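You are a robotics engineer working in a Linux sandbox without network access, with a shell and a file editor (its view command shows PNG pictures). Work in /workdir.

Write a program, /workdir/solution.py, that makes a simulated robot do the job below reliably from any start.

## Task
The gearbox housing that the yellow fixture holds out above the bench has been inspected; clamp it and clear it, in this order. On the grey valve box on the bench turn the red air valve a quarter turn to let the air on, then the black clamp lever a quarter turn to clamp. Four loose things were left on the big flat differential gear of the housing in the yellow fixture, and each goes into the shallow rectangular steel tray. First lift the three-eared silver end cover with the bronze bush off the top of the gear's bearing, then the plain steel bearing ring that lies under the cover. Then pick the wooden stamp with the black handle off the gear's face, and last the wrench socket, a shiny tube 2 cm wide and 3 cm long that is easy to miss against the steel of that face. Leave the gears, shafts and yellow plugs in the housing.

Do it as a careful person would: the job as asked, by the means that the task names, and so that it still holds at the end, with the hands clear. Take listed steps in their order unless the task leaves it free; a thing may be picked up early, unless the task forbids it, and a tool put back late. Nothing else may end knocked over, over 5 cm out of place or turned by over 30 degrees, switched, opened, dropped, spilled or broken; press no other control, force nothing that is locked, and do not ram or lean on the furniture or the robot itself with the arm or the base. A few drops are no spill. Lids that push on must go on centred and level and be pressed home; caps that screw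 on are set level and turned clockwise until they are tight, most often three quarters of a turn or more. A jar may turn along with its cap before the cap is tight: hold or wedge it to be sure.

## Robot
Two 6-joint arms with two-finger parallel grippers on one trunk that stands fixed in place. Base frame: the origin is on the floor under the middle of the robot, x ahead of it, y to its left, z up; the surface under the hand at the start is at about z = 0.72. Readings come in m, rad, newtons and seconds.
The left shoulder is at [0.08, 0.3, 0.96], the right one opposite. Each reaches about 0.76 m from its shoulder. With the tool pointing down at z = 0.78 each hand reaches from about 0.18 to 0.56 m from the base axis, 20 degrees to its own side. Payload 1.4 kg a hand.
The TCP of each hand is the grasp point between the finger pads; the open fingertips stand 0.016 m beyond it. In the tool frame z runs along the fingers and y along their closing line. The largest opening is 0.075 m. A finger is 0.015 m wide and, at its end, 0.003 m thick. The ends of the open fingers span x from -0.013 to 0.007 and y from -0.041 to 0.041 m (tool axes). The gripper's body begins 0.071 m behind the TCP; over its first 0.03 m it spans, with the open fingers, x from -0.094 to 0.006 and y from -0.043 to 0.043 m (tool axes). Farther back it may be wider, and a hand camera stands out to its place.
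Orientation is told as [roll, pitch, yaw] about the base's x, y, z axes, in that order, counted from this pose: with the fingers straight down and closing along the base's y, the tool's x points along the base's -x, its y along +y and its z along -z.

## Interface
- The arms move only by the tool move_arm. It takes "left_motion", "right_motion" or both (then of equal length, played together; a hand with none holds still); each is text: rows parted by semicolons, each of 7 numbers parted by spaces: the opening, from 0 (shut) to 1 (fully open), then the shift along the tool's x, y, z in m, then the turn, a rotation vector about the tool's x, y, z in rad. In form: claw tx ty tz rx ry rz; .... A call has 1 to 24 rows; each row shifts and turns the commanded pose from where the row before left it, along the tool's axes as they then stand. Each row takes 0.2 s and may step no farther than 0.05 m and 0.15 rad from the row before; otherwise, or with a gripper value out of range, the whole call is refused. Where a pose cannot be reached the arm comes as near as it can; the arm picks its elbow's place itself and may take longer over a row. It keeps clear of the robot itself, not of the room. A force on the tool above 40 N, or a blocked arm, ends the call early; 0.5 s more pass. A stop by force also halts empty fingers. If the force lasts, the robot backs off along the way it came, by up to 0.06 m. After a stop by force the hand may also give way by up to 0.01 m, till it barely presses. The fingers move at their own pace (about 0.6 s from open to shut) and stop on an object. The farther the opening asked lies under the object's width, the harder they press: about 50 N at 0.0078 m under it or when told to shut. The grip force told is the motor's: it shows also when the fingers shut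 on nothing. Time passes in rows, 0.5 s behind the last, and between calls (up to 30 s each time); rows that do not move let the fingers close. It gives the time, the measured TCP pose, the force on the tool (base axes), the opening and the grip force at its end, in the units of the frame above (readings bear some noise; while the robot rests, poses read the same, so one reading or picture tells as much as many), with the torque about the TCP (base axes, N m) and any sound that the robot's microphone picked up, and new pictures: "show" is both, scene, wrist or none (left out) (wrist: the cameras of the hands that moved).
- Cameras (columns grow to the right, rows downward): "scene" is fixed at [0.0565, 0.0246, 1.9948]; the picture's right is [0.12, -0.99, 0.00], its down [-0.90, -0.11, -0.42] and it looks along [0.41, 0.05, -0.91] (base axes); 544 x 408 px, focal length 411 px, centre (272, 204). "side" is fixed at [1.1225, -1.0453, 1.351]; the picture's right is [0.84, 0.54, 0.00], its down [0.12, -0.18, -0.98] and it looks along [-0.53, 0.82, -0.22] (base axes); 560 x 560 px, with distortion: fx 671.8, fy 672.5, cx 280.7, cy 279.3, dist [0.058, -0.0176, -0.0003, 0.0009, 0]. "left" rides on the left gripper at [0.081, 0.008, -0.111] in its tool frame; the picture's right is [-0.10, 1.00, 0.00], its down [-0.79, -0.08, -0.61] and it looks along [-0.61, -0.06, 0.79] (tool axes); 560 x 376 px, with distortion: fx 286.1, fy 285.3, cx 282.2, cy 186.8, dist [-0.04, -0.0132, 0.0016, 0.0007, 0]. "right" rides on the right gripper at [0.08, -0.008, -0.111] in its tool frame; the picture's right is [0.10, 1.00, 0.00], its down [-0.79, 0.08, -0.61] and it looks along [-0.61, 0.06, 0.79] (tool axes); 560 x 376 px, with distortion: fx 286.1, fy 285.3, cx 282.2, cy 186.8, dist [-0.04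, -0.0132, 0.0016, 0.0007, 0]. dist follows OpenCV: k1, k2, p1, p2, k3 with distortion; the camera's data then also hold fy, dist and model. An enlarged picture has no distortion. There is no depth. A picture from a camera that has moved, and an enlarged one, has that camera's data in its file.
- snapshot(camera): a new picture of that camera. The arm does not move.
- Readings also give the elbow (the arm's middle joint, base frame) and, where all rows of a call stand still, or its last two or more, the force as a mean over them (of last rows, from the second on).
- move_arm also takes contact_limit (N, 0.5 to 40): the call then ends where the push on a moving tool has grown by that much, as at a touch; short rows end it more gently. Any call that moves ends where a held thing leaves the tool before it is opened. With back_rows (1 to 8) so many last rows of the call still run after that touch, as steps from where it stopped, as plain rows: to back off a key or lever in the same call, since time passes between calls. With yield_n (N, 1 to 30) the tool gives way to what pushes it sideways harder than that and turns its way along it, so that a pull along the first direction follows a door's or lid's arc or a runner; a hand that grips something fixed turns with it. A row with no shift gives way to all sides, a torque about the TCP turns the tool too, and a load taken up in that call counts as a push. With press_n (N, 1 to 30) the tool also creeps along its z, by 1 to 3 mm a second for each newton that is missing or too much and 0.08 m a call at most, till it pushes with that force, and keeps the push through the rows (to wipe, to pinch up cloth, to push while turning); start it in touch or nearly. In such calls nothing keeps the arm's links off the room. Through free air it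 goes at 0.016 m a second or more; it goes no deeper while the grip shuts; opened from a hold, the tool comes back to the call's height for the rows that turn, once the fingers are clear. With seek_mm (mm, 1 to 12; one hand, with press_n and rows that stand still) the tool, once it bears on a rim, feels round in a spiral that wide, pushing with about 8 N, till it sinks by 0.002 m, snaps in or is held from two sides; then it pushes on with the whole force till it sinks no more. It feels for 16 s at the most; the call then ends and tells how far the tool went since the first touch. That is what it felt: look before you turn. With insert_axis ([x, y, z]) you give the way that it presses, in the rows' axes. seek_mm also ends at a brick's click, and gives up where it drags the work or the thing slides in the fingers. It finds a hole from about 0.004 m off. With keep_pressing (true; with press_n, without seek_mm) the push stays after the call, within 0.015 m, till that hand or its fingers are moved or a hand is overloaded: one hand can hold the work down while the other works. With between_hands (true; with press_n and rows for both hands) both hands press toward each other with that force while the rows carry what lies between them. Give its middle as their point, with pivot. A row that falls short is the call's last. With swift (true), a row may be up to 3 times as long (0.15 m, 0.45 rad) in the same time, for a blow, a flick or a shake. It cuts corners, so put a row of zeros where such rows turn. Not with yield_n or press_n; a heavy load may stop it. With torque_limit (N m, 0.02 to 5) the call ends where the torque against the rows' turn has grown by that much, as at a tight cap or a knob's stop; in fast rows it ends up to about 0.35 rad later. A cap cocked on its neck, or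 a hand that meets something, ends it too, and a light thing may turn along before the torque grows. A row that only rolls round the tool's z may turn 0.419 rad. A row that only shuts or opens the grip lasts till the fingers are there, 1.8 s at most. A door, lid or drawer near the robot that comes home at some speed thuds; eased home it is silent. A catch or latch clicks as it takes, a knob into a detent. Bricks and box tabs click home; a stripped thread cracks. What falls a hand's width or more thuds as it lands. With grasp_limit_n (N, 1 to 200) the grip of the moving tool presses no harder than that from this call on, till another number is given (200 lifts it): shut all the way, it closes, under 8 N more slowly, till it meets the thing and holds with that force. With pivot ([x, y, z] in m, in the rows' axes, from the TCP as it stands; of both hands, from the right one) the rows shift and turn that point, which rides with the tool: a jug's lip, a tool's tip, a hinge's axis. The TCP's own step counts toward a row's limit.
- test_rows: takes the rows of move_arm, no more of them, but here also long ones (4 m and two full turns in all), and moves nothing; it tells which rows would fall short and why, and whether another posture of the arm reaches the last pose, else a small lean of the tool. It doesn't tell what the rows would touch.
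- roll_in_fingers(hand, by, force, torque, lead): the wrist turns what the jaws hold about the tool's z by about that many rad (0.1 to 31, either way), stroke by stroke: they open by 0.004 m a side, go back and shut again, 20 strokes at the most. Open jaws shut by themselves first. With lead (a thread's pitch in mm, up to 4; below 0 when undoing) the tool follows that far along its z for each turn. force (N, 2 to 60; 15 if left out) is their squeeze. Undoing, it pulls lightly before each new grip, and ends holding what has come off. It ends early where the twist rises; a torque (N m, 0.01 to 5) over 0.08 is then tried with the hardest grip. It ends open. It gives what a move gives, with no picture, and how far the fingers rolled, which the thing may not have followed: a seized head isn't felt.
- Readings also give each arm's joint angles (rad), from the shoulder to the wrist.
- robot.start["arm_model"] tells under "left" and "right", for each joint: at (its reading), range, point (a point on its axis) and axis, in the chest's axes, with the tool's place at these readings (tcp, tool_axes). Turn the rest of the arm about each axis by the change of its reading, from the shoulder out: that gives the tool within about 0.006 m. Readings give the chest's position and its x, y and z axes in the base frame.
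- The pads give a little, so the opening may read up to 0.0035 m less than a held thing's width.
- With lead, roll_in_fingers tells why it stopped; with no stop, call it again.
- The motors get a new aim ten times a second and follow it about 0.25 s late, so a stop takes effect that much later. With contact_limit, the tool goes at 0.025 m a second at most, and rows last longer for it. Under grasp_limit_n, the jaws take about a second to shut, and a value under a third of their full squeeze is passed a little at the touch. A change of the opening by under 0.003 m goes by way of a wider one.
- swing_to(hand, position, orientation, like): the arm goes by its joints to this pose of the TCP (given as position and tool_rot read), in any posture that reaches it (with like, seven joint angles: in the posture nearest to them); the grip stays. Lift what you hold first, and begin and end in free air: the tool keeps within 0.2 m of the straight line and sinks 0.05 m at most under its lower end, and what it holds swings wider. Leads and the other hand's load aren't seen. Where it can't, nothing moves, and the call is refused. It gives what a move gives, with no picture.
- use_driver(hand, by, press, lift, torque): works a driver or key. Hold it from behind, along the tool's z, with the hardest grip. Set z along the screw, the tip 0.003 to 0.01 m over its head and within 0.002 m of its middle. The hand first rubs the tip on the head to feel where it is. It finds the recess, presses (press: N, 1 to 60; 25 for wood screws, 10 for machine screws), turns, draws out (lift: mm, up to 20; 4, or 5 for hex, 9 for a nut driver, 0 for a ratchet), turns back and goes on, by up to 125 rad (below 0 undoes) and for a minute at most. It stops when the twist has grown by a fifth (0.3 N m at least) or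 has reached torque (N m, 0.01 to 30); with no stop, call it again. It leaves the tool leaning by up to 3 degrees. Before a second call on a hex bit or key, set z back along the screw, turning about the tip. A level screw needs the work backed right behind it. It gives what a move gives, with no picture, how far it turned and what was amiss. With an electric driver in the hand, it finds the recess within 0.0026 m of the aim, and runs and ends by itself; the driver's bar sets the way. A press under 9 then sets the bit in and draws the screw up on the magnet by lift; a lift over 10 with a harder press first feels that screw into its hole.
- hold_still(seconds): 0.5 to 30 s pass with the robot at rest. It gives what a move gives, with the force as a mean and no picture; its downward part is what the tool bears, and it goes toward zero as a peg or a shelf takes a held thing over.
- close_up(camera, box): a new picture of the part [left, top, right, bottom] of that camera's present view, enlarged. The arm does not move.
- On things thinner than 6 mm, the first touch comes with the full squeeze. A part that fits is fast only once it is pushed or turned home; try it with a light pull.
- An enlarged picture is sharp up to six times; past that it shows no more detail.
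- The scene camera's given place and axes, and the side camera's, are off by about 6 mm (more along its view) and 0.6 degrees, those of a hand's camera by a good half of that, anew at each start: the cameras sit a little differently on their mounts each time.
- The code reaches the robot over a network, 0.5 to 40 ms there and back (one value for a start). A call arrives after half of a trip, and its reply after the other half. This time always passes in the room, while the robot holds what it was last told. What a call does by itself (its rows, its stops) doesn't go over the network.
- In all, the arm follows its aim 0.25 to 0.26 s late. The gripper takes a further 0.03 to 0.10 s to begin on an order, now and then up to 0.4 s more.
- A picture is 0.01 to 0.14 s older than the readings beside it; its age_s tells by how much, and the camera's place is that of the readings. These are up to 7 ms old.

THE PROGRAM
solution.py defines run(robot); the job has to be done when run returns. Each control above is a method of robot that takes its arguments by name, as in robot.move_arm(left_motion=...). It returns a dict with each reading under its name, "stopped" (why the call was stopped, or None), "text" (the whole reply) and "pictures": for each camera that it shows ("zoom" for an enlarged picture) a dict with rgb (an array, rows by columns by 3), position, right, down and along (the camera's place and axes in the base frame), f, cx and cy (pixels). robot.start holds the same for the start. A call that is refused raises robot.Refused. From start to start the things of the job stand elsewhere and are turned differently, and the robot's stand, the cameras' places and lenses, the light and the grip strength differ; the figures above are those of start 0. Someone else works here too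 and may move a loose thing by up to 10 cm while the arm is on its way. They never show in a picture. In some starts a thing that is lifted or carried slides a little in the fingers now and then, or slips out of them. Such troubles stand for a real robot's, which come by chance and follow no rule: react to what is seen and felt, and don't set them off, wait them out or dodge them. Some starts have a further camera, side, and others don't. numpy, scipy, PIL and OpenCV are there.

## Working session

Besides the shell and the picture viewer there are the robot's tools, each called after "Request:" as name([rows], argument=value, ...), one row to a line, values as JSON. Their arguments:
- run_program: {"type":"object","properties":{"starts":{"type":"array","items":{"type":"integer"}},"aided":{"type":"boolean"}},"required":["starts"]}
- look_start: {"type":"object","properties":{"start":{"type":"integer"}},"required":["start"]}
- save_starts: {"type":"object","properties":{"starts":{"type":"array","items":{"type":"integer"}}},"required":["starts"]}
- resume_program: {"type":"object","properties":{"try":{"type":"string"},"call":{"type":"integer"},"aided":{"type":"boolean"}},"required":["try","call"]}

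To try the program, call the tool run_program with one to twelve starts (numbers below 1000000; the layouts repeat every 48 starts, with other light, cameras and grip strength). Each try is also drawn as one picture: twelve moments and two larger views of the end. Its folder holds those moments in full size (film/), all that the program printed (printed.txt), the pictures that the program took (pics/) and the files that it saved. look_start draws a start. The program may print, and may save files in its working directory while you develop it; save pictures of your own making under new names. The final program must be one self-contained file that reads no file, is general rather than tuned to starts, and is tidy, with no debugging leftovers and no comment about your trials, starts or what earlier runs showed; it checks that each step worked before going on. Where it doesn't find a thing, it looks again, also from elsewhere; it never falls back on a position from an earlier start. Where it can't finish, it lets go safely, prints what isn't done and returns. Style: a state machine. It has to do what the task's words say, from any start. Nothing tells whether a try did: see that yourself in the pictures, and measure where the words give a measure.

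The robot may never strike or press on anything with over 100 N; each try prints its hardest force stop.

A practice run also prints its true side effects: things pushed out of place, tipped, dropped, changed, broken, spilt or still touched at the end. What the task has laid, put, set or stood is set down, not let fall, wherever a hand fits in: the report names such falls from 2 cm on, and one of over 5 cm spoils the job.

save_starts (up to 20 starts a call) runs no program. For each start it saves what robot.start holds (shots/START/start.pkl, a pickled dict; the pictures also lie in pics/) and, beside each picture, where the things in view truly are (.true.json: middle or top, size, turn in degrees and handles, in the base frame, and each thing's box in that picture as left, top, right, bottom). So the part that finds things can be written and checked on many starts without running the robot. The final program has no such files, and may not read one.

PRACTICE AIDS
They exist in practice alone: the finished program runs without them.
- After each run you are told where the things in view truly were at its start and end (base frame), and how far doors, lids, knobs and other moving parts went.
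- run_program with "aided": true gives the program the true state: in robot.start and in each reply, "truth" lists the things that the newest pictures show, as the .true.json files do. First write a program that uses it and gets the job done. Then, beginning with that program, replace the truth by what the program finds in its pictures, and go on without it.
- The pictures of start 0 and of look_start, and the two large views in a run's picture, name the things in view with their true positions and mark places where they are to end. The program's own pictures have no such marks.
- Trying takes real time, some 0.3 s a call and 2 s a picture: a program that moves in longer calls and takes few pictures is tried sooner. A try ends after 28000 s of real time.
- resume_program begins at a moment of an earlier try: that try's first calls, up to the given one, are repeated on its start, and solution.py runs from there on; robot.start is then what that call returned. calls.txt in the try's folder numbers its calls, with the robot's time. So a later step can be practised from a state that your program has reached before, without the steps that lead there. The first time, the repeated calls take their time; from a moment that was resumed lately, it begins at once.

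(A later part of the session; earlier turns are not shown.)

Request:
run_program(starts=[11,13,36,19,40,22], aided=true)

```text
start 11: the program ran to its end; ended at 404 s after 235 calls; force stops 0; side effects: end cover on the floor; bearing cup on the floor; end cover was dropped, not set down; picture: runs/045_start11/film.png
truly, at the start (base frame, m): red air valve middle [0.58, -0.096, 0.794], turned to 0.0 degrees (shut 0.0, open 90.0); black clamp lever middle [0.596, -0.205, 0.794], turned to 90.0 degrees (shut 0.0, open 90.0); bearing end cover middle [0.63, 0.296, 1.227], turned -90.0 degrees; steel drip tray middle [0.361, -0.131, 0.732], turned 41.0 degrees; bearing outer ring middle [0.627, 0.299, 1.209], turned -90.0 degrees; inspection stamp middle [0.558, 0.258, 1.195], turned -59.0 degrees; socket middle [0.565, 0.34, 1.175], turned -90.0 degrees; taper roller bearing middle [0.56, 0.28, 0.735], turned -60.0 degrees; taper roller bearing middle [0.56, 0.36, 0.735], turned -90.0 degrees; taper roller bearing middle [0.56, 0.2, 0.735], turned -30.0 degrees; taper roller bearing middle [0.56, 0.12, 0.735], turned 0.0 degrees; blue parts tray middle [0.61, 0.24, 0.729], turned -90.0 degrees; bolts drawer middle [0.386, -0.52, 0.597], slid to 0.0 (shut 0.0, open 0.36); gauge power key middle [0.628, -0.58, 0.855], slid to -0.0 (shut 0.0, open 0.002); gauge plunger middle [0.64, -0.58, 0.801], slid to -0.0 (shut 0.0, open 0.037); differential gear middle [0.627, 0.299, 1.111], turned -39.0 degrees
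truly, at the end (base frame, m): red air valve middle [0.58, -0.096, 0.794], turned to 0.0 degrees (shut 0.0, open 90.0); black clamp lever middle [0.596, -0.205, 0.794], turned to 90.0 degrees (shut 0.0, open 90.0); bearing end cover middle [-1.128, 0.171, 0.025], turned 14.0 degrees; steel drip tray middle [0.361, -0.131, 0.732], turned 41.0 degrees; bearing outer ring middle [-0.105, 0.332, 0.008], turned -102.0 degrees; inspection stamp middle [0.31, -0.122, 0.737], turned 34.0 degrees; socket middle [0.423, -0.162, 0.738], turned -116.0 degrees; taper roller bearing middle [0.56, 0.28, 0.735], turned -60.0 degrees; taper roller bearing middle [0.56, 0.36, 0.735], turned -90.0 degrees; taper roller bearing middle [0.56, 0.2, 0.735], turned -30.0 degrees; differential gear middle [0.627, 0.299, 1.111], turned -39.0 degrees; blue parts tray middle [0.61, 0.24, 0.729], turned -90.0 degrees; taper roller bearing middle [0.56, 0.12, 0.735], turned 0.0 degrees; short-pinion output shaft middle [0.682, 0.185, 1.082], turned -22.0 degrees; gauge power key middle [0.628, -0.58, 0.855], slid to -0.0 (shut 0.0, open 0.002); bolts drawer middle [0.386, -0.52, 0.597], slid to 0.0 (shut 0.0, open 0.36)
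truly, parts that move: red air valve turns from 0 (shut) to 90 (open) degrees: 0 at the start, 0 to 0 on the way, 0 at the end; black clamp lever turns from 0 (shut) to 90 (open) degrees: 90 at the start, 90 to 90 on the way, 90 at the end; bolts drawer slides from 0 (shut) to 360 (open) mm: 0 at the start, 0 to 0 on the way, 0 at the end; gauge power key slides from 0 (shut) to 2 (open) mm: -0 at the start, -0 to -0 on the way, -0 at the end; gauge plunger slides from 0 (shut) to 37 (open) mm: -0 at the start, -0 to -0 on the way, -0 at the end; gauge lifting lever turns from 0 (shut) to 60 (open) degrees: -0 at the start, -0 to -0 on the way, -0 at the end; bronze bush slides from 0 (shut) to 11 (open) mm: 0 at the start, 0 to 0 on the way, -0 at the end; yellow clamp jaw slides from -3 (shut) to 40 (open) mm: 0.7 at the start, 0.7 to 0.7 on the way, 0.7 at the end
DROP end cover [352. 225. 949.]
Setback: dropped.
DROP bearing ring [322.  33. 898.]
Setback: dropped.
DROP stamp [332.  91. 907.]
Setback: dropped.
Not done: the end cover, the bearing ring.
[403.8] END real 780

start 13: the program ran to its end; ended at 358 s after 210 calls; force stops 0; side effects: bearing cup on the floor; bearing cup was dropped, not set down; end cover was dropped, not set down; socket was dropped, not set down; picture: runs/045_start13/film.png
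truly, at the start (base frame, m): red air valve middle [0.58, -0.096, 0.794], turned to 0.0 degrees (shut 0.0, open 90.0); black clamp lever middle [0.596, -0.205, 0.794], turned to 90.0 degrees (shut 0.0, open 90.0); bearing end cover middle [0.63, 0.296, 1.227], turned -90.0 degrees; steel drip tray middle [0.349, 0.079, 0.732], turned 150.0 degrees; bearing outer ring middle [0.627, 0.299, 1.209], turned -90.0 degrees; inspection stamp middle [0.558, 0.258, 1.195], turned -59.0 degrees; socket middle [0.565, 0.34, 1.175], turned -90.0 degrees; taper roller bearing middle [0.56, 0.28, 0.735], turned -60.0 degrees; taper roller bearing middle [0.56, 0.36, 0.735], turned -90.0 degrees; taper roller bearing middle [0.56, 0.2, 0.735], turned -30.0 degrees; taper roller bearing middle [0.56, 0.12, 0.735], turned 0.0 degrees; blue parts tray middle [0.61, 0.24, 0.729], turned -90.0 degrees; bolts drawer middle [0.386, -0.52, 0.597], slid to 0.0 (shut 0.0, open 0.36); gauge power key middle [0.628, -0.58, 0.855], slid to -0.0 (shut 0.0, open 0.002); gauge plunger middle [0.64, -0.58, 0.801], slid to -0.0 (shut 0.0, open 0.037); differential gear middle [0.627, 0.299, 1.111], turned -39.0 degrees
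truly, at the end (base frame, m): red air valve middle [0.58, -0.096, 0.794], turned to 0.0 degrees (shut 0.0, open 90.0); black clamp lever middle [0.596, -0.205, 0.794], turned to 90.0 degrees (shut 0.0, open 90.0); bearing end cover middle [0.347, 0.025, 0.734], turned -128.0 degrees; steel drip tray middle [0.349, 0.079, 0.732], turned 150.0 degrees; bearing outer ring middle [-0.009, 0.45, 0.008], turned -4.0 degrees; inspection stamp middle [0.407, 0.104, 0.758], turned -100.0 degrees; socket middle [0.395, 0.142, 0.734], turned 92.0 degrees; taper roller bearing middle [0.56, 0.28, 0.735], turned -60.0 degrees; taper roller bearing middle [0.56, 0.36, 0.735], turned -90.0 degrees; taper roller bearing middle [0.56, 0.2, 0.735], turned -30.0 degrees; differential gear middle [0.627, 0.299, 1.111], turned -39.0 degrees; blue parts tray middle [0.61, 0.24, 0.729], turned -90.0 degrees; taper roller bearing middle [0.56, 0.12, 0.735], turned 0.0 degrees; bronze bush middle [0.347, 0.025, 0.745], slid to 0.0 (shut 0.0, open 0.011); short-pinion output shaft middle [0.682, 0.185, 1.082], turned -22.0 degrees; gearbox housing middle [0.706, 0.268, 1.061], turned -39.0 degrees
truly, parts that move: red air valve turns from 0 (shut) to 90 (open) degrees: 0 at the start, 0 to 0 on the way, 0 at the end; black clamp lever turns from 0 (shut) to 90 (open) degrees: 90 at the start, 90 to 90 on the way, 90 at the end; bolts drawer slides from 0 (shut) to 360 (open) mm: 0 at the start, 0 to 0 on the way, 0 at the end; gauge power key slides from 0 (shut) to 2 (open) mm: -0 at the start, -0 to -0 on the way, -0 at the end; gauge plunger slides from 0 (shut) to 37 (open) mm: -0 at the start, -0 to -0 on the way, -0 at the end; gauge lifting lever turns from 0 (shut) to 60 (open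) degrees: -0 at the start, -0 to -0 on the way, -0 at the end; bronze bush slides from 0 (shut) to 11 (open) mm: 0 at the start, 0 to 0 on the way, 0 at the end; yellow clamp jaw slides from -3 (shut) to 40 (open) mm: 0.7 at the start, 0.7 to 0.7 on the way, 0.7 at the end
DROP end cover [366. 296. 979.]
Setback: dropped.
DROP bearing ring [364. 295. 966.]
Setback: dropped.
DROP socket [343. 236. 927.]
Setback: dropped.
Not done: the bearing ring.
[358.1] END real 739

start 36: the program ran to its end; ended at 864 s after 507 calls; force stops 0; side effects: none; picture: runs/045_start36/film.png
truly, at the start (base frame, m): red air valve middle [0.53, -0.146, 0.794], turned to 0.0 degrees (shut 0.0, open 90.0); black clamp lever middle [0.546, -0.255, 0.794], turned to 90.0 degrees (shut 0.0, open 90.0); bearing end cover middle [0.58, 0.246, 1.227], turned -90.0 degrees; steel drip tray middle [0.293, -0.127, 0.732], turned 11.0 degrees; bearing outer ring middle [0.577, 0.249, 1.209], turned -90.0 degrees; inspection stamp middle [0.508, 0.208, 1.195], turned -59.0 degrees; socket middle [0.515, 0.29, 1.175], turned -90.0 degrees; taper roller bearing middle [0.51, 0.31, 0.735], turned -90.0 degrees; taper roller bearing middle [0.51, 0.23, 0.735], turned -60.0 degrees; taper roller bearing middle [0.51, 0.15, 0.735], turned -30.0 degrees; blue parts tray middle [0.56, 0.19, 0.729], turned -90.0 degrees; taper roller bearing middle [0.51, 0.07, 0.735], turned 0.0 degrees; differential gear middle [0.577, 0.249, 1.111], turned -39.0 degrees; plugs drawer middle [0.336, -0.07, 0.597], slid to 0.0 (shut 0.0, open 0.36); gauge plunger middle [0.59, -0.63, 0.801], slid to -0.0 (shut 0.0, open 0.037); bolts drawer middle [0.336, -0.57, 0.597], slid to 0.0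 (shut 0.0, open 0.36)
truly, at the end (base frame, m): red air valve middle [0.53, -0.146, 0.794], turned to 0.0 degrees (shut 0.0, open 90.0); black clamp lever middle [0.546, -0.255, 0.794], turned to 90.0 degrees (shut 0.0, open 90.0); bearing end cover middle [0.289, -0.106, 0.734], turned -133.0 degrees; steel drip tray middle [0.288, -0.127, 0.732], turned 12.0 degrees; bearing outer ring middle [0.26, -0.195, 0.732], turned -159.0 degrees; inspection stamp middle [0.343, -0.181, 0.744], turned -68.0 degrees; socket middle [0.31, -0.043, 0.738], turned -93.0 degrees; taper roller bearing middle [0.51, 0.31, 0.735], turned -90.0 degrees; taper roller bearing middle [0.51, 0.23, 0.735], turned -60.0 degrees; differential gear middle [0.577, 0.249, 1.111], turned -39.0 degrees; taper roller bearing middle [0.51, 0.15, 0.735], turned -30.0 degrees; blue parts tray middle [0.56, 0.19, 0.729], turned -90.0 degrees; taper roller bearing middle [0.51, 0.07, 0.735], turned 0.0 degrees; short-pinion output shaft middle [0.632, 0.135, 1.082], turned -22.0 degrees; gauge lifting lever middle [0.595, -0.674, 0.858], turned to -0.0 degrees (shut 0.0, open 60.0); gauge plunger middle [0.59, -0.63, 0.801], slid to -0.0 (shut 0.0, open 0.037)
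truly, parts that move: red air valve turns from 0 (shut) to 90 (open) degrees: 0 at the start, 0 to 0 on the way, 0 at the end; black clamp lever turns from 0 (shut) to 90 (open) degrees: 90 at the start, 90 to 90 on the way, 90 at the end; plugs drawer slides from 0 (shut) to 360 (open) mm: 0 at the start, 0 to 0 on the way, 0 at the end; gauge plunger slides from 0 (shut) to 37 (open) mm: -0 at the start, -0 to -0 on the way, -0 at the end; bolts drawer slides from 0 (shut) to 360 (open) mm: 0 at the start, 0 to 0 on the way, 0 at the end; gauge lifting lever turns from 0 (shut) to 60 (open) degrees: -0 at the start, -0 to -0 on the way, -0 at the end; bronze bush slides from 0 (shut) to 11 (open) mm: 0 at the start, 0 to 0 on the way, 0 at the end; yellow clamp jaw slides from -3 (shut) to 40 (open) mm: 0.7 at the start, 0.7 to 0.7 on the way, 0.7 at the end
DROP end cover [315. 270. 962.]
Setback: dropped.
DROP bearing ring [284. -22. 880.]
Setback: dropped.
DROP stamp [283.   8. 885.]
Setback: dropped.
DROP socket [306. 199. 928.]
Setback: dropped.
Setback: there is no room to take up the socket.
Setback: there is no room to take up the socket.
Setback: the socket is not where it was.
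All done.
[863.9] END real 1680

start 19: the program ran to its end; ended at 412 s after 237 calls; force stops 0; side effects: socket was dropped, not set down; picture: runs/045_start19/film.png
truly, at the start (base frame, m): red air valve middle [0.343, -0.548, 0.794], turned to 0.0 degrees (shut 0.0, open 90.0); black clamp lever middle [0.276, -0.637, 0.794], turned to 90.0 degrees (shut 0.0, open 90.0); bearing end cover middle [0.655, -0.307, 1.227], turned -135.0 degrees; steel drip tray middle [0.247, -0.301, 0.732], turned -41.0 degrees; bearing outer ring middle [0.654, -0.303, 1.209], turned -135.0 degrees; inspection stamp middle [0.577, -0.282, 1.195], turned -104.0 degrees; socket middle [0.64, -0.23, 1.175], turned -135.0 degrees; gauge plunger middle [0.042, -0.933, 0.801], slid to -0.0 (shut 0.0, open 0.037); plugs drawer middle [0.259, -0.358, 0.597], slid to 0.0 (shut 0.0, open 0.36); taper roller bearing middle [0.481, -0.382, 0.735], turned -45.0 degrees; gauge lifting lever middle [0.015, -0.968, 0.858], turned to -0.0 degrees (shut 0.0, open 60.0); short-pinion output shaft middle [0.59, 0.365, 1.314], turned -95.0 degrees; gearbox housing middle [0.676, 0.366, 1.294], turned -112.0 degrees; input shaft middle [0.656, 0.277, 1.357], turned -61.0 degrees
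truly, at the end (base frame, m): red air valve middle [0.343, -0.548, 0.794], turned to 0.0 degrees (shut 0.0, open 90.0); black clamp lever middle [0.276, -0.637, 0.794], turned to 90.0 degrees (shut 0.0, open 90.0); bearing end cover middle [0.263, -0.294, 0.734], turned 59.0 degrees; steel drip tray middle [0.242, -0.296, 0.732], turned -40.0 degrees; bearing outer ring middle [0.293, -0.282, 0.75], turned -115.0 degrees; inspection stamp middle [0.368, -0.3, 0.745], turned -92.0 degrees; socket middle [0.333, -0.296, 0.741], turned 166.0 degrees; bronze bush middle [0.263, -0.294, 0.745], slid to 0.0 (shut 0.0, open 0.011); taper roller bearing middle [0.481, -0.382, 0.735], turned -45.0 degrees; taper roller bearing middle [0.537, -0.325, 0.735], turned -75.0 degrees; short-pinion output shaft middle [0.613, -0.422, 1.082], turned -67.0 degrees; taper roller bearing middle [0.594, -0.269, 0.735], turned -105.0 degrees; blue parts tray middle [0.601, -0.332, 0.729], turned -135.0 degrees; differential gear middle [0.654, -0.303, 1.111], turned -84.0 degrees; gearbox housing middle [0.689, -0.381, 1.061], turned -84.0 degrees; taper roller bearing middle [0.651, -0.212, 0.735], turned -135.0 degrees
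truly, parts that move: red air valve turns from 0 (shut) to 90 (open) degrees: 0 at the start, 0 to 0 on the way, 0 at the end; black clamp lever turns from 0 (shut) to 90 (open) degrees: 90 at the start, 90 to 90 on the way, 90 at the end; gauge plunger slides from 0 (shut) to 37 (open) mm: -0 at the start, -0 to -0 on the way, -0 at the end; plugs drawer slides from 0 (shut) to 360 (open) mm: 0 at the start, 0 to 0 on the way, 0 at the end; gauge lifting lever turns from 0 (shut) to 60 (open) degrees: -0 at the start, -0 to -0 on the way, -0 at the end; bronze bush slides from 0 (shut) to 11 (open) mm: 0 at the start, 0 to 0 on the way, 0 at the end; yellow clamp jaw slides from -3 (shut) to 40 (open) mm: 0.7 at the start, 0.7 to 0.7 on the way, 0.7 at the end
DROP end cover [ 387. -311.  977.]
Setback: dropped.
DROP bearing ring [ 288. -276.  886.]
Setback: dropped.
DROP stamp [ 334. -291.  912.]
Setback: dropped.
DROP socket [ 353. -292.  915.]
Setback: dropped.
Not done: the stamp, the socket.
[412.2] END real 840

start 40: the program ran to its end; ended at 452 s after 255 calls; force stops 0; side effects: bearing cup on the floor; socket was dropped, not set down; bearing cup was dropped, not set down; end cover was dropped, not set down; picture: runs/045_start40/film.png
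truly, at the start (base frame, m): red air valve middle [0.58, -0.146, 0.794], turned to 0.0 degrees (shut 0.0, open 90.0); black clamp lever middle [0.596, -0.255, 0.794], turned to 90.0 degrees (shut 0.0, open 90.0); bearing end cover middle [0.63, 0.246, 1.227], turned -90.0 degrees; steel drip tray middle [0.396, -0.195, 0.732], turned 55.0 degrees; bearing outer ring middle [0.627, 0.249, 1.209], turned -90.0 degrees; inspection stamp middle [0.558, 0.208, 1.195], turned -59.0 degrees; socket middle [0.565, 0.29, 1.175], turned -90.0 degrees; taper roller bearing middle [0.56, 0.31, 0.735], turned -90.0 degrees; taper roller bearing middle [0.56, 0.23, 0.735], turned -60.0 degrees; taper roller bearing middle [0.56, 0.15, 0.735], turned -30.0 degrees; blue parts tray middle [0.61, 0.19, 0.729], turned -90.0 degrees; plugs drawer middle [0.386, -0.07, 0.597], slid to 0.0 (shut 0.0, open 0.36); taper roller bearing middle [0.56, 0.07, 0.735], turned 0.0 degrees; bolts drawer middle [0.386, -0.57, 0.597], slid to 0.0 (shut 0.0, open 0.36); differential gear middle [0.627, 0.249, 1.111], turned -39.0 degrees; gauge plunger middle [0.64, -0.63, 0.801], slid to -0.0 (shut 0.0, open 0.037)
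truly, at the end (base frame, m): red air valve middle [0.58, -0.146, 0.794], turned to 0.0 degrees (shut 0.0, open 90.0); black clamp lever middle [0.596, -0.255, 0.794], turned to 90.0 degrees (shut 0.0, open 90.0); bearing end cover middle [0.414, -0.233, 0.745], turned -145.0 degrees; steel drip tray middle [0.396, -0.195, 0.732], turned 55.0 degrees; bearing outer ring middle [-0.58, 0.296, 0.008], turned 14.0 degrees; inspection stamp middle [0.322, -0.189, 0.758], turned -105.0 degrees; socket middle [0.397, -0.148, 0.738], turned -138.0 degrees; taper roller bearing middle [0.56, 0.31, 0.735], turned -90.0 degrees; taper roller bearing middle [0.56, 0.23, 0.735], turned -60.0 degrees; differential gear middle [0.627, 0.249, 1.111], turned -39.0 degrees; taper roller bearing middle [0.56, 0.15, 0.735], turned -30.0 degrees; blue parts tray middle [0.61, 0.19, 0.729], turned -90.0 degrees; taper roller bearing middle [0.56, 0.07, 0.735], turned 0.0 degrees; short-pinion output shaft middle [0.682, 0.135, 1.082], turned -22.0 degrees; gearbox housing middle [0.706, 0.218, 1.061], turned -39.0 degrees; bolts drawer middle [0.386, -0.57, 0.597], slid to 0.0 (shut 0.0, open 0.36)
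truly, parts that move: red air valve turns from 0 (shut) to 90 (open) degrees: 0 at the start, 0 to 0 on the way, 0 at the end; black clamp lever turns from 0 (shut) to 90 (open) degrees: 90 at the start, 90 to 90 on the way, 90 at the end; plugs drawer slides from 0 (shut) to 360 (open) mm: 0 at the start, 0 to 0 on the way, 0 at the end; bolts drawer slides from 0 (shut) to 360 (open) mm: 0 at the start, 0 to 0 on the way, 0 at the end; gauge plunger slides from 0 (shut) to 37 (open) mm: -0 at the start, -0 to -0 on the way, -0 at the end; gauge lifting lever turns from 0 (shut) to 60 (open) degrees: -0 at the start, -0 to -0 on the way, -0 at the end; bronze bush slides from 0 (shut) to 11 (open) mm: 0 at the start, 0 to 0 on the way, 0 at the end; yellow clamp jaw slides from -3 (shut) to 40 (open) mm: 0.7 at the start, 0.7 to 0.7 on the way, 0.7 at the end
DROP end cover [367. 262. 974.]
Setback: dropped.
DROP bearing ring [368. 243. 953.]
Setback: dropped.
DROP socket [373. 262. 949.]
Setback: dropped.
Not done: the bearing ring.
[451.6] END real 899

start 22: the program ran to its end; ended at 513 s after 320 calls; force stops 0; side effects: end cover on the floor; bearing cup on the floor; stamp was dropped, not set down; end cover was dropped, not set down; socket was dropped, not set down; bearing cup was dropped, not set down; picture: runs/045_start22/film.png
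truly, at the start (base frame, m): red air valve middle [0.63, -0.146, 0.794], turned to 0.0 degrees (shut 0.0, open 90.0); black clamp lever middle [0.646, -0.255, 0.794], turned to 90.0 degrees (shut 0.0, open 90.0); bearing end cover middle [0.68, 0.246, 1.227], turned -90.0 degrees; steel drip tray middle [0.427, -0.175, 0.732], turned 147.0 degrees; bearing outer ring middle [0.677, 0.249, 1.209], turned -90.0 degrees; inspection stamp middle [0.608, 0.208, 1.195], turned -59.0 degrees; socket middle [0.615, 0.29, 1.175], turned -90.0 degrees; taper roller bearing middle [0.61, 0.31, 0.735], turned -90.0 degrees; taper roller bearing middle [0.61, 0.23, 0.735], turned -60.0 degrees; taper roller bearing middle [0.61, 0.15, 0.735], turned -30.0 degrees; blue parts tray middle [0.66, 0.19, 0.729], turned -90.0 degrees; taper roller bearing middle [0.61, 0.07, 0.735], turned 0.0 degrees; differential gear middle [0.677, 0.249, 1.111], turned -39.0 degrees; plugs drawer middle [0.436, -0.07, 0.597], slid to 0.0 (shut 0.0, open 0.36); bolts drawer middle [0.436, -0.57, 0.597], slid to 0.0 (shut 0.0, open 0.36); short-pinion output shaft middle [0.732, 0.135, 1.082], turned -22.0 degrees
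truly, at the end (base frame, m): red air valve middle [0.63, -0.146, 0.794], turned to 0.0 degrees (shut 0.0, open 90.0); black clamp lever middle [0.646, -0.255, 0.794], turned to 90.0 degrees (shut 0.0, open 90.0); bearing end cover middle [0.621, 0.551, 0.025], turned -8.0 degrees; steel drip tray middle [0.427, -0.175, 0.732], turned 147.0 degrees; bearing outer ring middle [0.204, 0.434, 0.008], turned 126.0 degrees; inspection stamp middle [0.47, -0.144, 0.737], turned 35.0 degrees; socket middle [0.357, -0.212, 0.734], turned -149.0 degrees; taper roller bearing middle [0.61, 0.23, 0.735], turned -60.0 degrees; taper roller bearing middle [0.61, 0.31, 0.735], turned -90.0 degrees; taper roller bearing middle [0.61, 0.15, 0.735], turned -30.0 degrees; differential gear middle [0.677, 0.249, 1.111], turned -39.0 degrees; blue parts tray middle [0.66, 0.19, 0.729], turned -90.0 degrees; taper roller bearing middle [0.61, 0.07, 0.735], turned 0.0 degrees; short-pinion output shaft middle [0.732, 0.135, 1.082], turned -22.0 degrees; gearbox housing middle [0.756, 0.218, 1.061], turned -39.0 degrees; wide-gear output shaft middle [0.808, 0.261, 1.079], turned -5.0 degrees
truly, parts that move: red air valve turns from 0 (shut) to 90 (open) degrees: 0 at the start, 0 to 0 on the way, 0 at the end; black clamp lever turns from 0 (shut) to 90 (open) degrees: 90 at the start, 90 to 90 on the way, 90 at the end; plugs drawer slides from 0 (shut) to 360 (open) mm: 0 at the start, 0 to 0 on the way, 0 at the end; bolts drawer slides from 0 (shut) to 360 (open) mm: 0 at the start, 0 to 0 on the way, 0 at the end; bronze bush slides from 0 (shut) to 11 (open) mm: 0 at the start, 0 to 0 on the way, -0 at the end; yellow clamp jaw slides from -3 (shut) to 40 (open) mm: 0.7 at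 the start, 0.7 to 0.7 on the way, 0.7 at the end
DROP end cover [399. 173. 948.]
Setback: dropped.
DROP bearing ring [425. 262. 965.]
Setback: dropped.
DROP stamp [414. 208. 941.]
Setback: dropped.
DROP socket [406. 190. 939.]
Setback: dropped.
Not done: the end cover, the bearing ring.
[512.9] END real 1043
```

```bash
cd /workdir; ls; wc -l src/*.py; cat mk.sh; ls runs | tail -12
```

```text
__pycache__
dev
exp
mk.sh
pics
runs
shots
solution.py
src
start0
  209 src/10_geometry.py
   66 src/20_shapes.py
  232 src/30_vision.py
  264 src/40_arm.py
  200 src/50_cell.py
  227 src/60_ways.py
  391 src/70_job.py
 1589 total
#!/bin/sh
cd /workdir
if [ "$1" = final ]; then cat src/*.py > solution.py; else cat src/*.py dev/debug.py > solution.py; fi
python -m py_compile solution.py && wc -l solution.py
044_start11
044_start13
044_start17
044_start19
044_start36
044_start40
045_start11
045_start13
045_start19
045_start22
045_start36
045_start40
```

```bash
cd /workdir; cat src/70_job.py
```

```text
# ---------------------------------------------------------------- the job

class Lever(NamedTuple):
    name: str
    sense: int   # 1 if it is turned anticlockwise, -1 if clockwise
    stop: float  # where it points when turned, in degrees from the valve box's x axis


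LEVERS = [Lever('red air valve', 1, 0), Lever('black clamp lever', -1, -90)]
MOST_TRIES = 8


class Job:
    """A state machine: each state does one step, checks it, and returns the next state."""

    def __init__(self, robot):
        self.robot = robot
        self.hands = [Hand(robot, 'left'), Hand(robot, 'right')]
        self.cell = Cell(robot, self.hands)
        self.hand = self.ways = self.grip = None
        self.turned = 0
        self.tries = 0  # of the present state, for the present lever or part

    def run(self):
        state, visits = self.survey, collections.Counter()
        while state:
            step = state.__name__, self.turned, self.cell.next_part()
            visits[step] = self.tries = visits[step] + 1
            try:
                state = state() if self.tries <= MOST_TRIES else self.give_up()
            except (Trouble, self.robot.Refused) as trouble:
                print('Setback: %s.' % trouble)
                state = self.recover
        left = [*LEVERS[self.turned:], *(part for part in self.cell.parts if part.place != 'tray')]
        print('Not done: the %s.' % ', the '.join(step.name for step in left) if left else 'All done.')

    # ---- states: finding the work

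    def survey(self):
        cell = self.cell
        for name, find in (('valve box', cell.find_box), ('gear', cell.find_gear), ('tray', cell.find_tray)):
            if not any(map(find, cell.views())):
                raise Trouble('the %s is not in sight' % name)
        self.hand, picker = (min(self.hands, key=lambda hand: np.linalg.norm(hand.chain.shoulder - at))
                             for at in (cell.box.world(BLACK_PIVOT / 2), cell.gear.at))
        self.ways = Ways(cell, picker)
        return self.view_levers

    def look_again(self):
        """Swing the hands aside, outward and inward by turns, for new views."""
        for hand in self.hands:
            heading = hand.outward * (35 if self.tries % 2 else -25)
            hand.travel(Pose(hand.chain.shoulder + level(heading) * 0.23 - UP * 0.05, attitude(heading, 85)))
        self.cell.overview()
        return self.survey

    def resume(self):
        """Go on with what is left."""
        part = self.cell.next_part()
        if self.turned < len(LEVERS):
            return self.view_levers
        if part is None:
            return self.withdraw
        if self.hand.laden:
            return self.carry
        return self.view_gear if part.place == 'gear' else self.search

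    # ---- states: the levers

    def view_levers(self):
        """See how far the lever that is next has been turned."""
        hand, cell, (name, _, stop) = self.hand, self.cell, LEVERS[self.turned]
        hand.site, hand.claw = 'levers', 0.0
        middle = cell.box.world(BLACK_PIVOT / 2)
        heading = hand.heading_to(middle) + 8 * (self.tries // 3) * (-1) ** self.tries
        hand.travel(hand.steepest(middle - level(heading) * 0.08 + UP * 0.115, heading, range(62, 41, -4)), lead=0.0)
        view = hand.register([cell.box])
        home = Thing(cell.levers[self.turned].shape, cell.levers[self.turned].at, cell.box.yaw + stop)
        (handle,), fit = seek(view, [home], 0.0, 95)
        if fit.tint < 0.3:
            raise Trouble('the %s is not in sight' % name)
        cell.levers[self.turned] = handle
        if abs(wrap(handle.yaw - home.yaw)) < 1 + self.tries:
            self.turned += 1
        return self.turn_lever if self.turned < len(LEVERS) else self.leave_levers

    def turn_lever(self):
        """Push the next lever round to its stop with the shut fingers."""
        hand, handle, (_, sense, stop) = self.hand, self.cell.levers[self.turned], LEVERS[self.turned]
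        home = Thing(handle.shape, handle.at, self.cell.box.yaw + stop)
        heading = hand.heading_to(handle.at)
        axes = hand.steepest(handle.at + level(heading) * 0.05 + UP * 0.05, heading, range(66, 45, -4)).axes
        angles = handle.yaw + sense * np.arange(-60, sense * wrap(home.yaw - handle.yaw) + 10, 2)
        arc = np.array([handle.at + level(angle) * 0.046 + UP * 0.009 - axes[:, 2] * 0.013 for angle in angles])
        first = max(np.argmax(hand.clearance(arc, axes, 0.0, [handle]) < 0.010) - 1, 0)
        last = first + np.argmax(hand.clearance(arc[first:], axes, 0.0, [home]) < 0.0) + 3
        hand.stroke([Pose(at, axes) for at in arc[first:last + 1]])
        return self.view_levers

    def leave_levers(self):
        """Hand over to the arm that is nearer to the gear."""
        hand, self.hand = self.hand, self.ways.hand
        hand.site, hand.claw = None, 1.0
        if hand is not self.hand:
            heading = hand.outward * 50
            hand.travel(Pose(hand.chain.shoulder + level(heading) * 0.3 + UP * 0.02, attitude(heading, 80)))
        return self.view_bench

    # ---- states: taking a part off the gear

    def view_bench(self):
        """Note how the bench looks, so that a part that falls on it will stand out."""
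        for _ in self.overviews():
            self.cell.keep_backdrop()
        return self.resume

    def view_gear(self):
        """Rise before the housing and find the parts that are still on the gear."""
        hand, cell, part = self.hand, self.cell, self.cell.next_part()
        hand.site, hand.claw = 'gear', part.opening / FULL_OPENING
        hand.travel(*self.ways.upward())
        cell.overview()
        above = cell.close_up(cell.gear.at, 0.13)
        bare = (cell.cover, cell.stamp) if part is cell.cover else cell.parts
        seen = [other for other in bare if other.place == 'gear' and cell.find_on_gear(other, above)]
        view = self.register_gear()
        if part not in seen and not cell.find_on_gear(part, view):
            return self.search
        hand.travel(self.ways.over_gear(part))
        self.register_gear()
        return self.choose_grip

    def choose_grip(self):
        self.grip = self.ways.plan_grip(self.cell.next_part())
        return self.approach

    def approach(self):
        """Come near in stages, with the camera above the housing's rim, and look at each."""
        hand, cell, part = self.hand, self.cell, self.grip.part
        hand.claw = self.grip.opening / FULL_OPENING
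        hand.travel(hovering(self.grip.pose, 0.08))
        for back in (0.055, 0.034):
            pose = self.grip.pose.moved(back, back * SLOPE)
            hand.follow([pose.moved(up=max(FACE_Z + 0.004 - pose.point(hand.mount.at)[2], 0))], back / 4)
            _, fit = seek(self.register_gear(), [part.thing], 0.002, 0, [cell.gear, *cell.things_on('gear', part)], 500)
            if part is not cell.socket and fit.edges < 0.17:
                raise Trouble('the %s is not where it was' % part.name)
            headings = [angles_of(pose.axes)[0] + swing for swing in (-2, 0, 2)]
            self.grip = best(self.ways.grips(part, headings, self.grip.slide)) or self.grip
        return self.close_in

    def close_in(self):
        """Slide the open fingers round the part, a little high, lower them, and shut them."""
        hand, part, goal = self.hand, self.grip.part, self.grip.pose
        ahead, high = level(angles_of(goal.axes)[0]), goal.tipped(1.3)
        hand.creep(high.moved(0.018, 0.005))
        hand.aim(high.moved(0.018, 0.005).at)
        for _ in range(3):
            if (high.at - hand.pose().at) @ ahead > 0.003:
                hand.creep(high)
        hand.aim(goal.at)
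        miss, beyond = hand.pose().at - goal.at, (goal.point(FINGERTIP) - part.thing.at) @ ahead
        self.shut(beyond + miss @ ahead > 0.0015 and np.linalg.norm(np.cross(miss, ahead)) < 0.007)
        return self.slide_aside if self.grip.slide else self.lift

    def slide_aside(self):
        """Take the stamp round the gear's face in short steps, for as long as the hand keeps to its way."""
        hand, stamp, centre, start = self.hand, self.cell.stamp, self.cell.gear.at, self.hand.pose()
        for angle in np.linspace(0, self.grip.slide, abs(self.grip.slide) // 8 + 1)[1:]:
            goal = start.swung(centre, angle)
            hand.creep(goal)
            if np.linalg.norm(hand.pose().at - goal.at) > 0.008:
                break
        hand.aim(goal.at)
        hand.open_to(self.grip.opening)
        hand.creep(hand.pose().moved(0.05, 0.03))
        stamp.thing = stamp.thing.swung(centre, angle)
        return self.view_gear

    def lift(self):
        """The joints give way under the load, so it takes some goes until the part is free."""
        hand, start = self.hand, self.hand.pose()
        hand.laden, self.grip.part.place = True, 'astray'
        for _ in range(3):
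            if hand.pose().at[2] < start.at[2] + 0.012:
                hand.creep(start.moved(0.007, 0.022), lead=0.045)
        if hand.site == 'gear':
            hand.travel(start.moved(0.06, 0.05), start.moved(0.11, 0.07), self.ways.before_gear(COLUMN[-1]))
        else:
            hand.travel(entry(start))
        self.check_hold()
        return self.carry if hand.site == 'gear' else self.lay_down

    # ---- states: into the tray

    def carry(self):
        """Find the tray anew."""
        if not any(map(self.cell.find_tray, self.overviews())):
            raise Trouble('the tray is not in sight')
        return self.lay_down

    def lay_down(self):
        hand, tray = self.hand, self.cell.tray
        self.view_tray(*self.ways.downward())
        self.check_hold()
        place, laid = self.ways.plan_place(self.grip, tray)
        hand.travel(place.moved(up=0.08))
        if hand.share_in_view(hand.pose(), tray.hull()) > 0.2:
            self.register_tray()
        self.set_down(place)
        self.grip.part.thing = laid
        return self.check_laid

    def check_laid(self):
        cell, part = self.cell, self.grip.part
        (part.thing,), fit = seek(self.view_tray(), [part.thing], 0.03, 30, cell.things_on('tray'), 6000)
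        if fit.edges > 0.2 and cell.in_tray(part.thing):
            part.place = 'tray'
        return self.resume

    def withdraw(self):
        self.hand.site, self.hand.claw = None, 1.0
        self.hand.travel(*self.ways.downward())

    # ---- states: after a setback

    def recover(self):
        if self.hand is None:
            return self.look_again
        self.back_out()
        return self.resume

    def search(self):
        """Look for a part that is not where it was; failing that, have another look at the gear."""
        cell, part = self.cell, self.cell.next_part()
        found = len(part.searches) < 5 and cell.find_fallen(part, self.likely_spots(part))
        part.searches.append(found)
        if found:
            return self.view_astray if part.place == 'astray' else self.resume
        if part.searches.count(False) > 1:
            part.place = 'lost'
            return self.view_bench
        part.place, part.thing = 'gear', part.stood
        return self.view_gear

    def view_astray(self):
        """Look at a fallen part from near, and decide how to pinch it."""
        hand, part = self.hand, self.cell.next_part()
        hand.claw, high = 1.0, part.thing.at[2] > HIGH_UP
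        if high:
            hand.site = 'gear'
            hand.travel(*self.ways.upward())
            self.register_gear()
        else:
            self.view_tray(*self.ways.downward())
        try:
            hand.travel(self.ways.over_gear(part) if high else self.ways.over_bench(part.thing))
            if not high:
                spot = np.r_[part.thing.footprint()[0][:2], BENCH_Z]
                part.thing = self.cell.recognise(hand.look(), part, spot, 0.025)[0] or part.thing
            self.track(part, 0.02, 8, 0.03 if high else 0.006, 0.33)
            self.grip = self.ways.plan_pinch(part)
        except Trouble:
            part.ruled_out.append(part.thing)
            raise
        return self.pinch

    def pinch(self):
        """Come at a fallen part along the fingers, mending the aim from the hand's pictures, and shut them."""
        hand, part, goal = self.hand, self.grip.part, self.grip.pose
        hand.claw = self.grip.opening / FULL_OPENING
        hand.travel(entry(goal))
        for back in (0.07, 0.04):
            hand.follow([goal.backed(back)], back / 4)
            goal = Pose(goal.at + self.track(part, back / 6, 0, back / 15, 0.25), goal.axes)
        self.grip = self.grip._replace(pose=goal)
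        for pose in (goal.backed(0.025), goal.backed(0.008), goal):
            hand.creep(pose)
            hand.aim(pose.at)
            if np.linalg.norm(hand.pose().at - pose.at) > 0.012:
                break
        self.shut(np.linalg.norm(hand.pose().at - goal.at) < 0.009)
        return self.lift

    def give_up(self):
        """Back out, and set what the hand holds down on the bench before the housing."""
        with contextlib.suppress(Trouble, self.robot.Refused):
            if self.hand:
                self.back_out()
            if self.hand and self.hand.laden:
                way = self.ways.downward()
                self.hand.travel(*way)
                self.set_down(self.ways.plan_place(self.grip, Thing(TRAY, np.r_[way[-1].at[:2], BENCH_Z]))[0])

    # ---- what the states share

    def overviews(self):
        """New overviews, with the raised arm swung farther out of the way for each."""
        for pose in self.ways.lookouts():
            way = [*self.ways.upward()[:-1], pose]
            if np.linalg.norm(pose.at - self.hand.pose().at) > 0.06:
                self.hand.travel(*way)
            yield self.cell.overview()

    def likely_spots(self, part):
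        """Where a part may have got to, each with a reach. A lying socket is too like the gear to be told on it."""
        cell = self.cell
        for view in self.overviews():
            cell.find_tray(view)
            yield from ((spot, 0.03) for spot in islice(cell.changes(part), 4))
        if part.thing and part.thing.at[2] < HIGH_UP:
            yield np.r_[part.thing.footprint()[0][:2], BENCH_Z], 0.04
        if part is not cell.socket:
            yield cell.gear.at, 0.09

    def register_gear(self):
        cell = self.cell
        small = cell.things_on('gear', cell.cover, cell.ring, cell.stamp)
        return self.hand.register([cell.gear, *cell.things_on('gear', cell.socket)], small)

    def register_tray(self):
        view = self.hand.register([self.cell.tray, self.cell.box, *self.cell.levers])
        if seek(view, [self.cell.tray], 0.002, samples=500)[1].edges < 0.17:
            del self.hand.beliefs['tray']
            raise Trouble('the tray is not where it was')
        return view

    def view_tray(self, *way):
        self.hand.site = 'tray'
        self.hand.travel(*way, self.ways.over_bench(self.cell.tray))
        return self.register_tray()

    def track(self, part, reach, swing, rise, least):
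        """Find a fallen part again in the hand's picture. Gives how far it is from where it was thought to be."""
        before = part.thing.at
        (part.thing,), fit = seek(self.hand.look(), [part.thing], reach, swing, samples=20000, rise=rise)
        if fit.edges < least:
            raise Trouble('the %s is not where it was' % part.name)
        return part.thing.at - before

    def holding(self):
        """Whether the jaws are as wide as the grip should have them, or hold anything at all in the air."""
        width, (least, most) = self.hand.width(), self.grip.widths
        aloft = np.linalg.norm(self.hand.pose().at - self.grip.pose.at) > 0.02
        return least < width < most or aloft and width > EMPTY

    def check_hold(self):
        if not self.holding():
            raise Trouble('the %s has left the fingers' % self.grip.part.name)

    def shut(self, arrived):
        if arrived:
            self.hand.open_to(0.0)
        if not (arrived and self.holding()):
            self.grip.part.missed.append(angles_of(self.grip.pose.axes)[0])
            raise Trouble('the fingers did not get the %s' % self.grip.part.name)

    def set_down(self, place):
        """Lower the held part until its edge is down, let it swing flat in a light grip, and let go."""
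        hand, grip = self.hand, self.grip
        tilt = angles_of(place.axes)[1] - angles_of(grip.pose.axes)[1]
        edge = grip.part.thing.footprint()[1] * abs(math.sin(math.radians(tilt)))
        for height in (0.06, edge + 0.028, edge):
            hand.creep(place.moved(up=height))
        with contextlib.suppress(Trouble):
            hand.creep(place.moved(up=-0.006), lead=0.0, grasp_limit_n=6)
        hand.laden = False
        hand.open_to(grip.opening)
        off, clear = way_from(place)
        hand.creep(off, lead=0.0)
        hand.travel(clear)

    def back_out(self):
        """Let go of anything but a lifted part, and draw the hand into free air."""
        hand = self.hand
        if hand.laden:
            hand.open_to(0.0)
            hand.laden = self.holding()
        if not hand.laden and hand.claw == 0 and hand.width() > EMPTY:
            hand.open_to(hand.width() + 0.02)
        pose = hand.pose()
        if pose.at[2] > HIGH_UP and np.linalg.norm((pose.at - self.cell.gear.at)[:2]) < 0.15:
            hand.creep(pose.moved(0.02, 0.012), pose.moved(0.08, 0.045), lead=0.0)
        elif pose.at[2] < BENCH_Z + 0.13:
            hand.creep(pose.backed(0.03).moved(up=0.05), lead=0.0)


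def run(robot):
    Job(robot).run()
```

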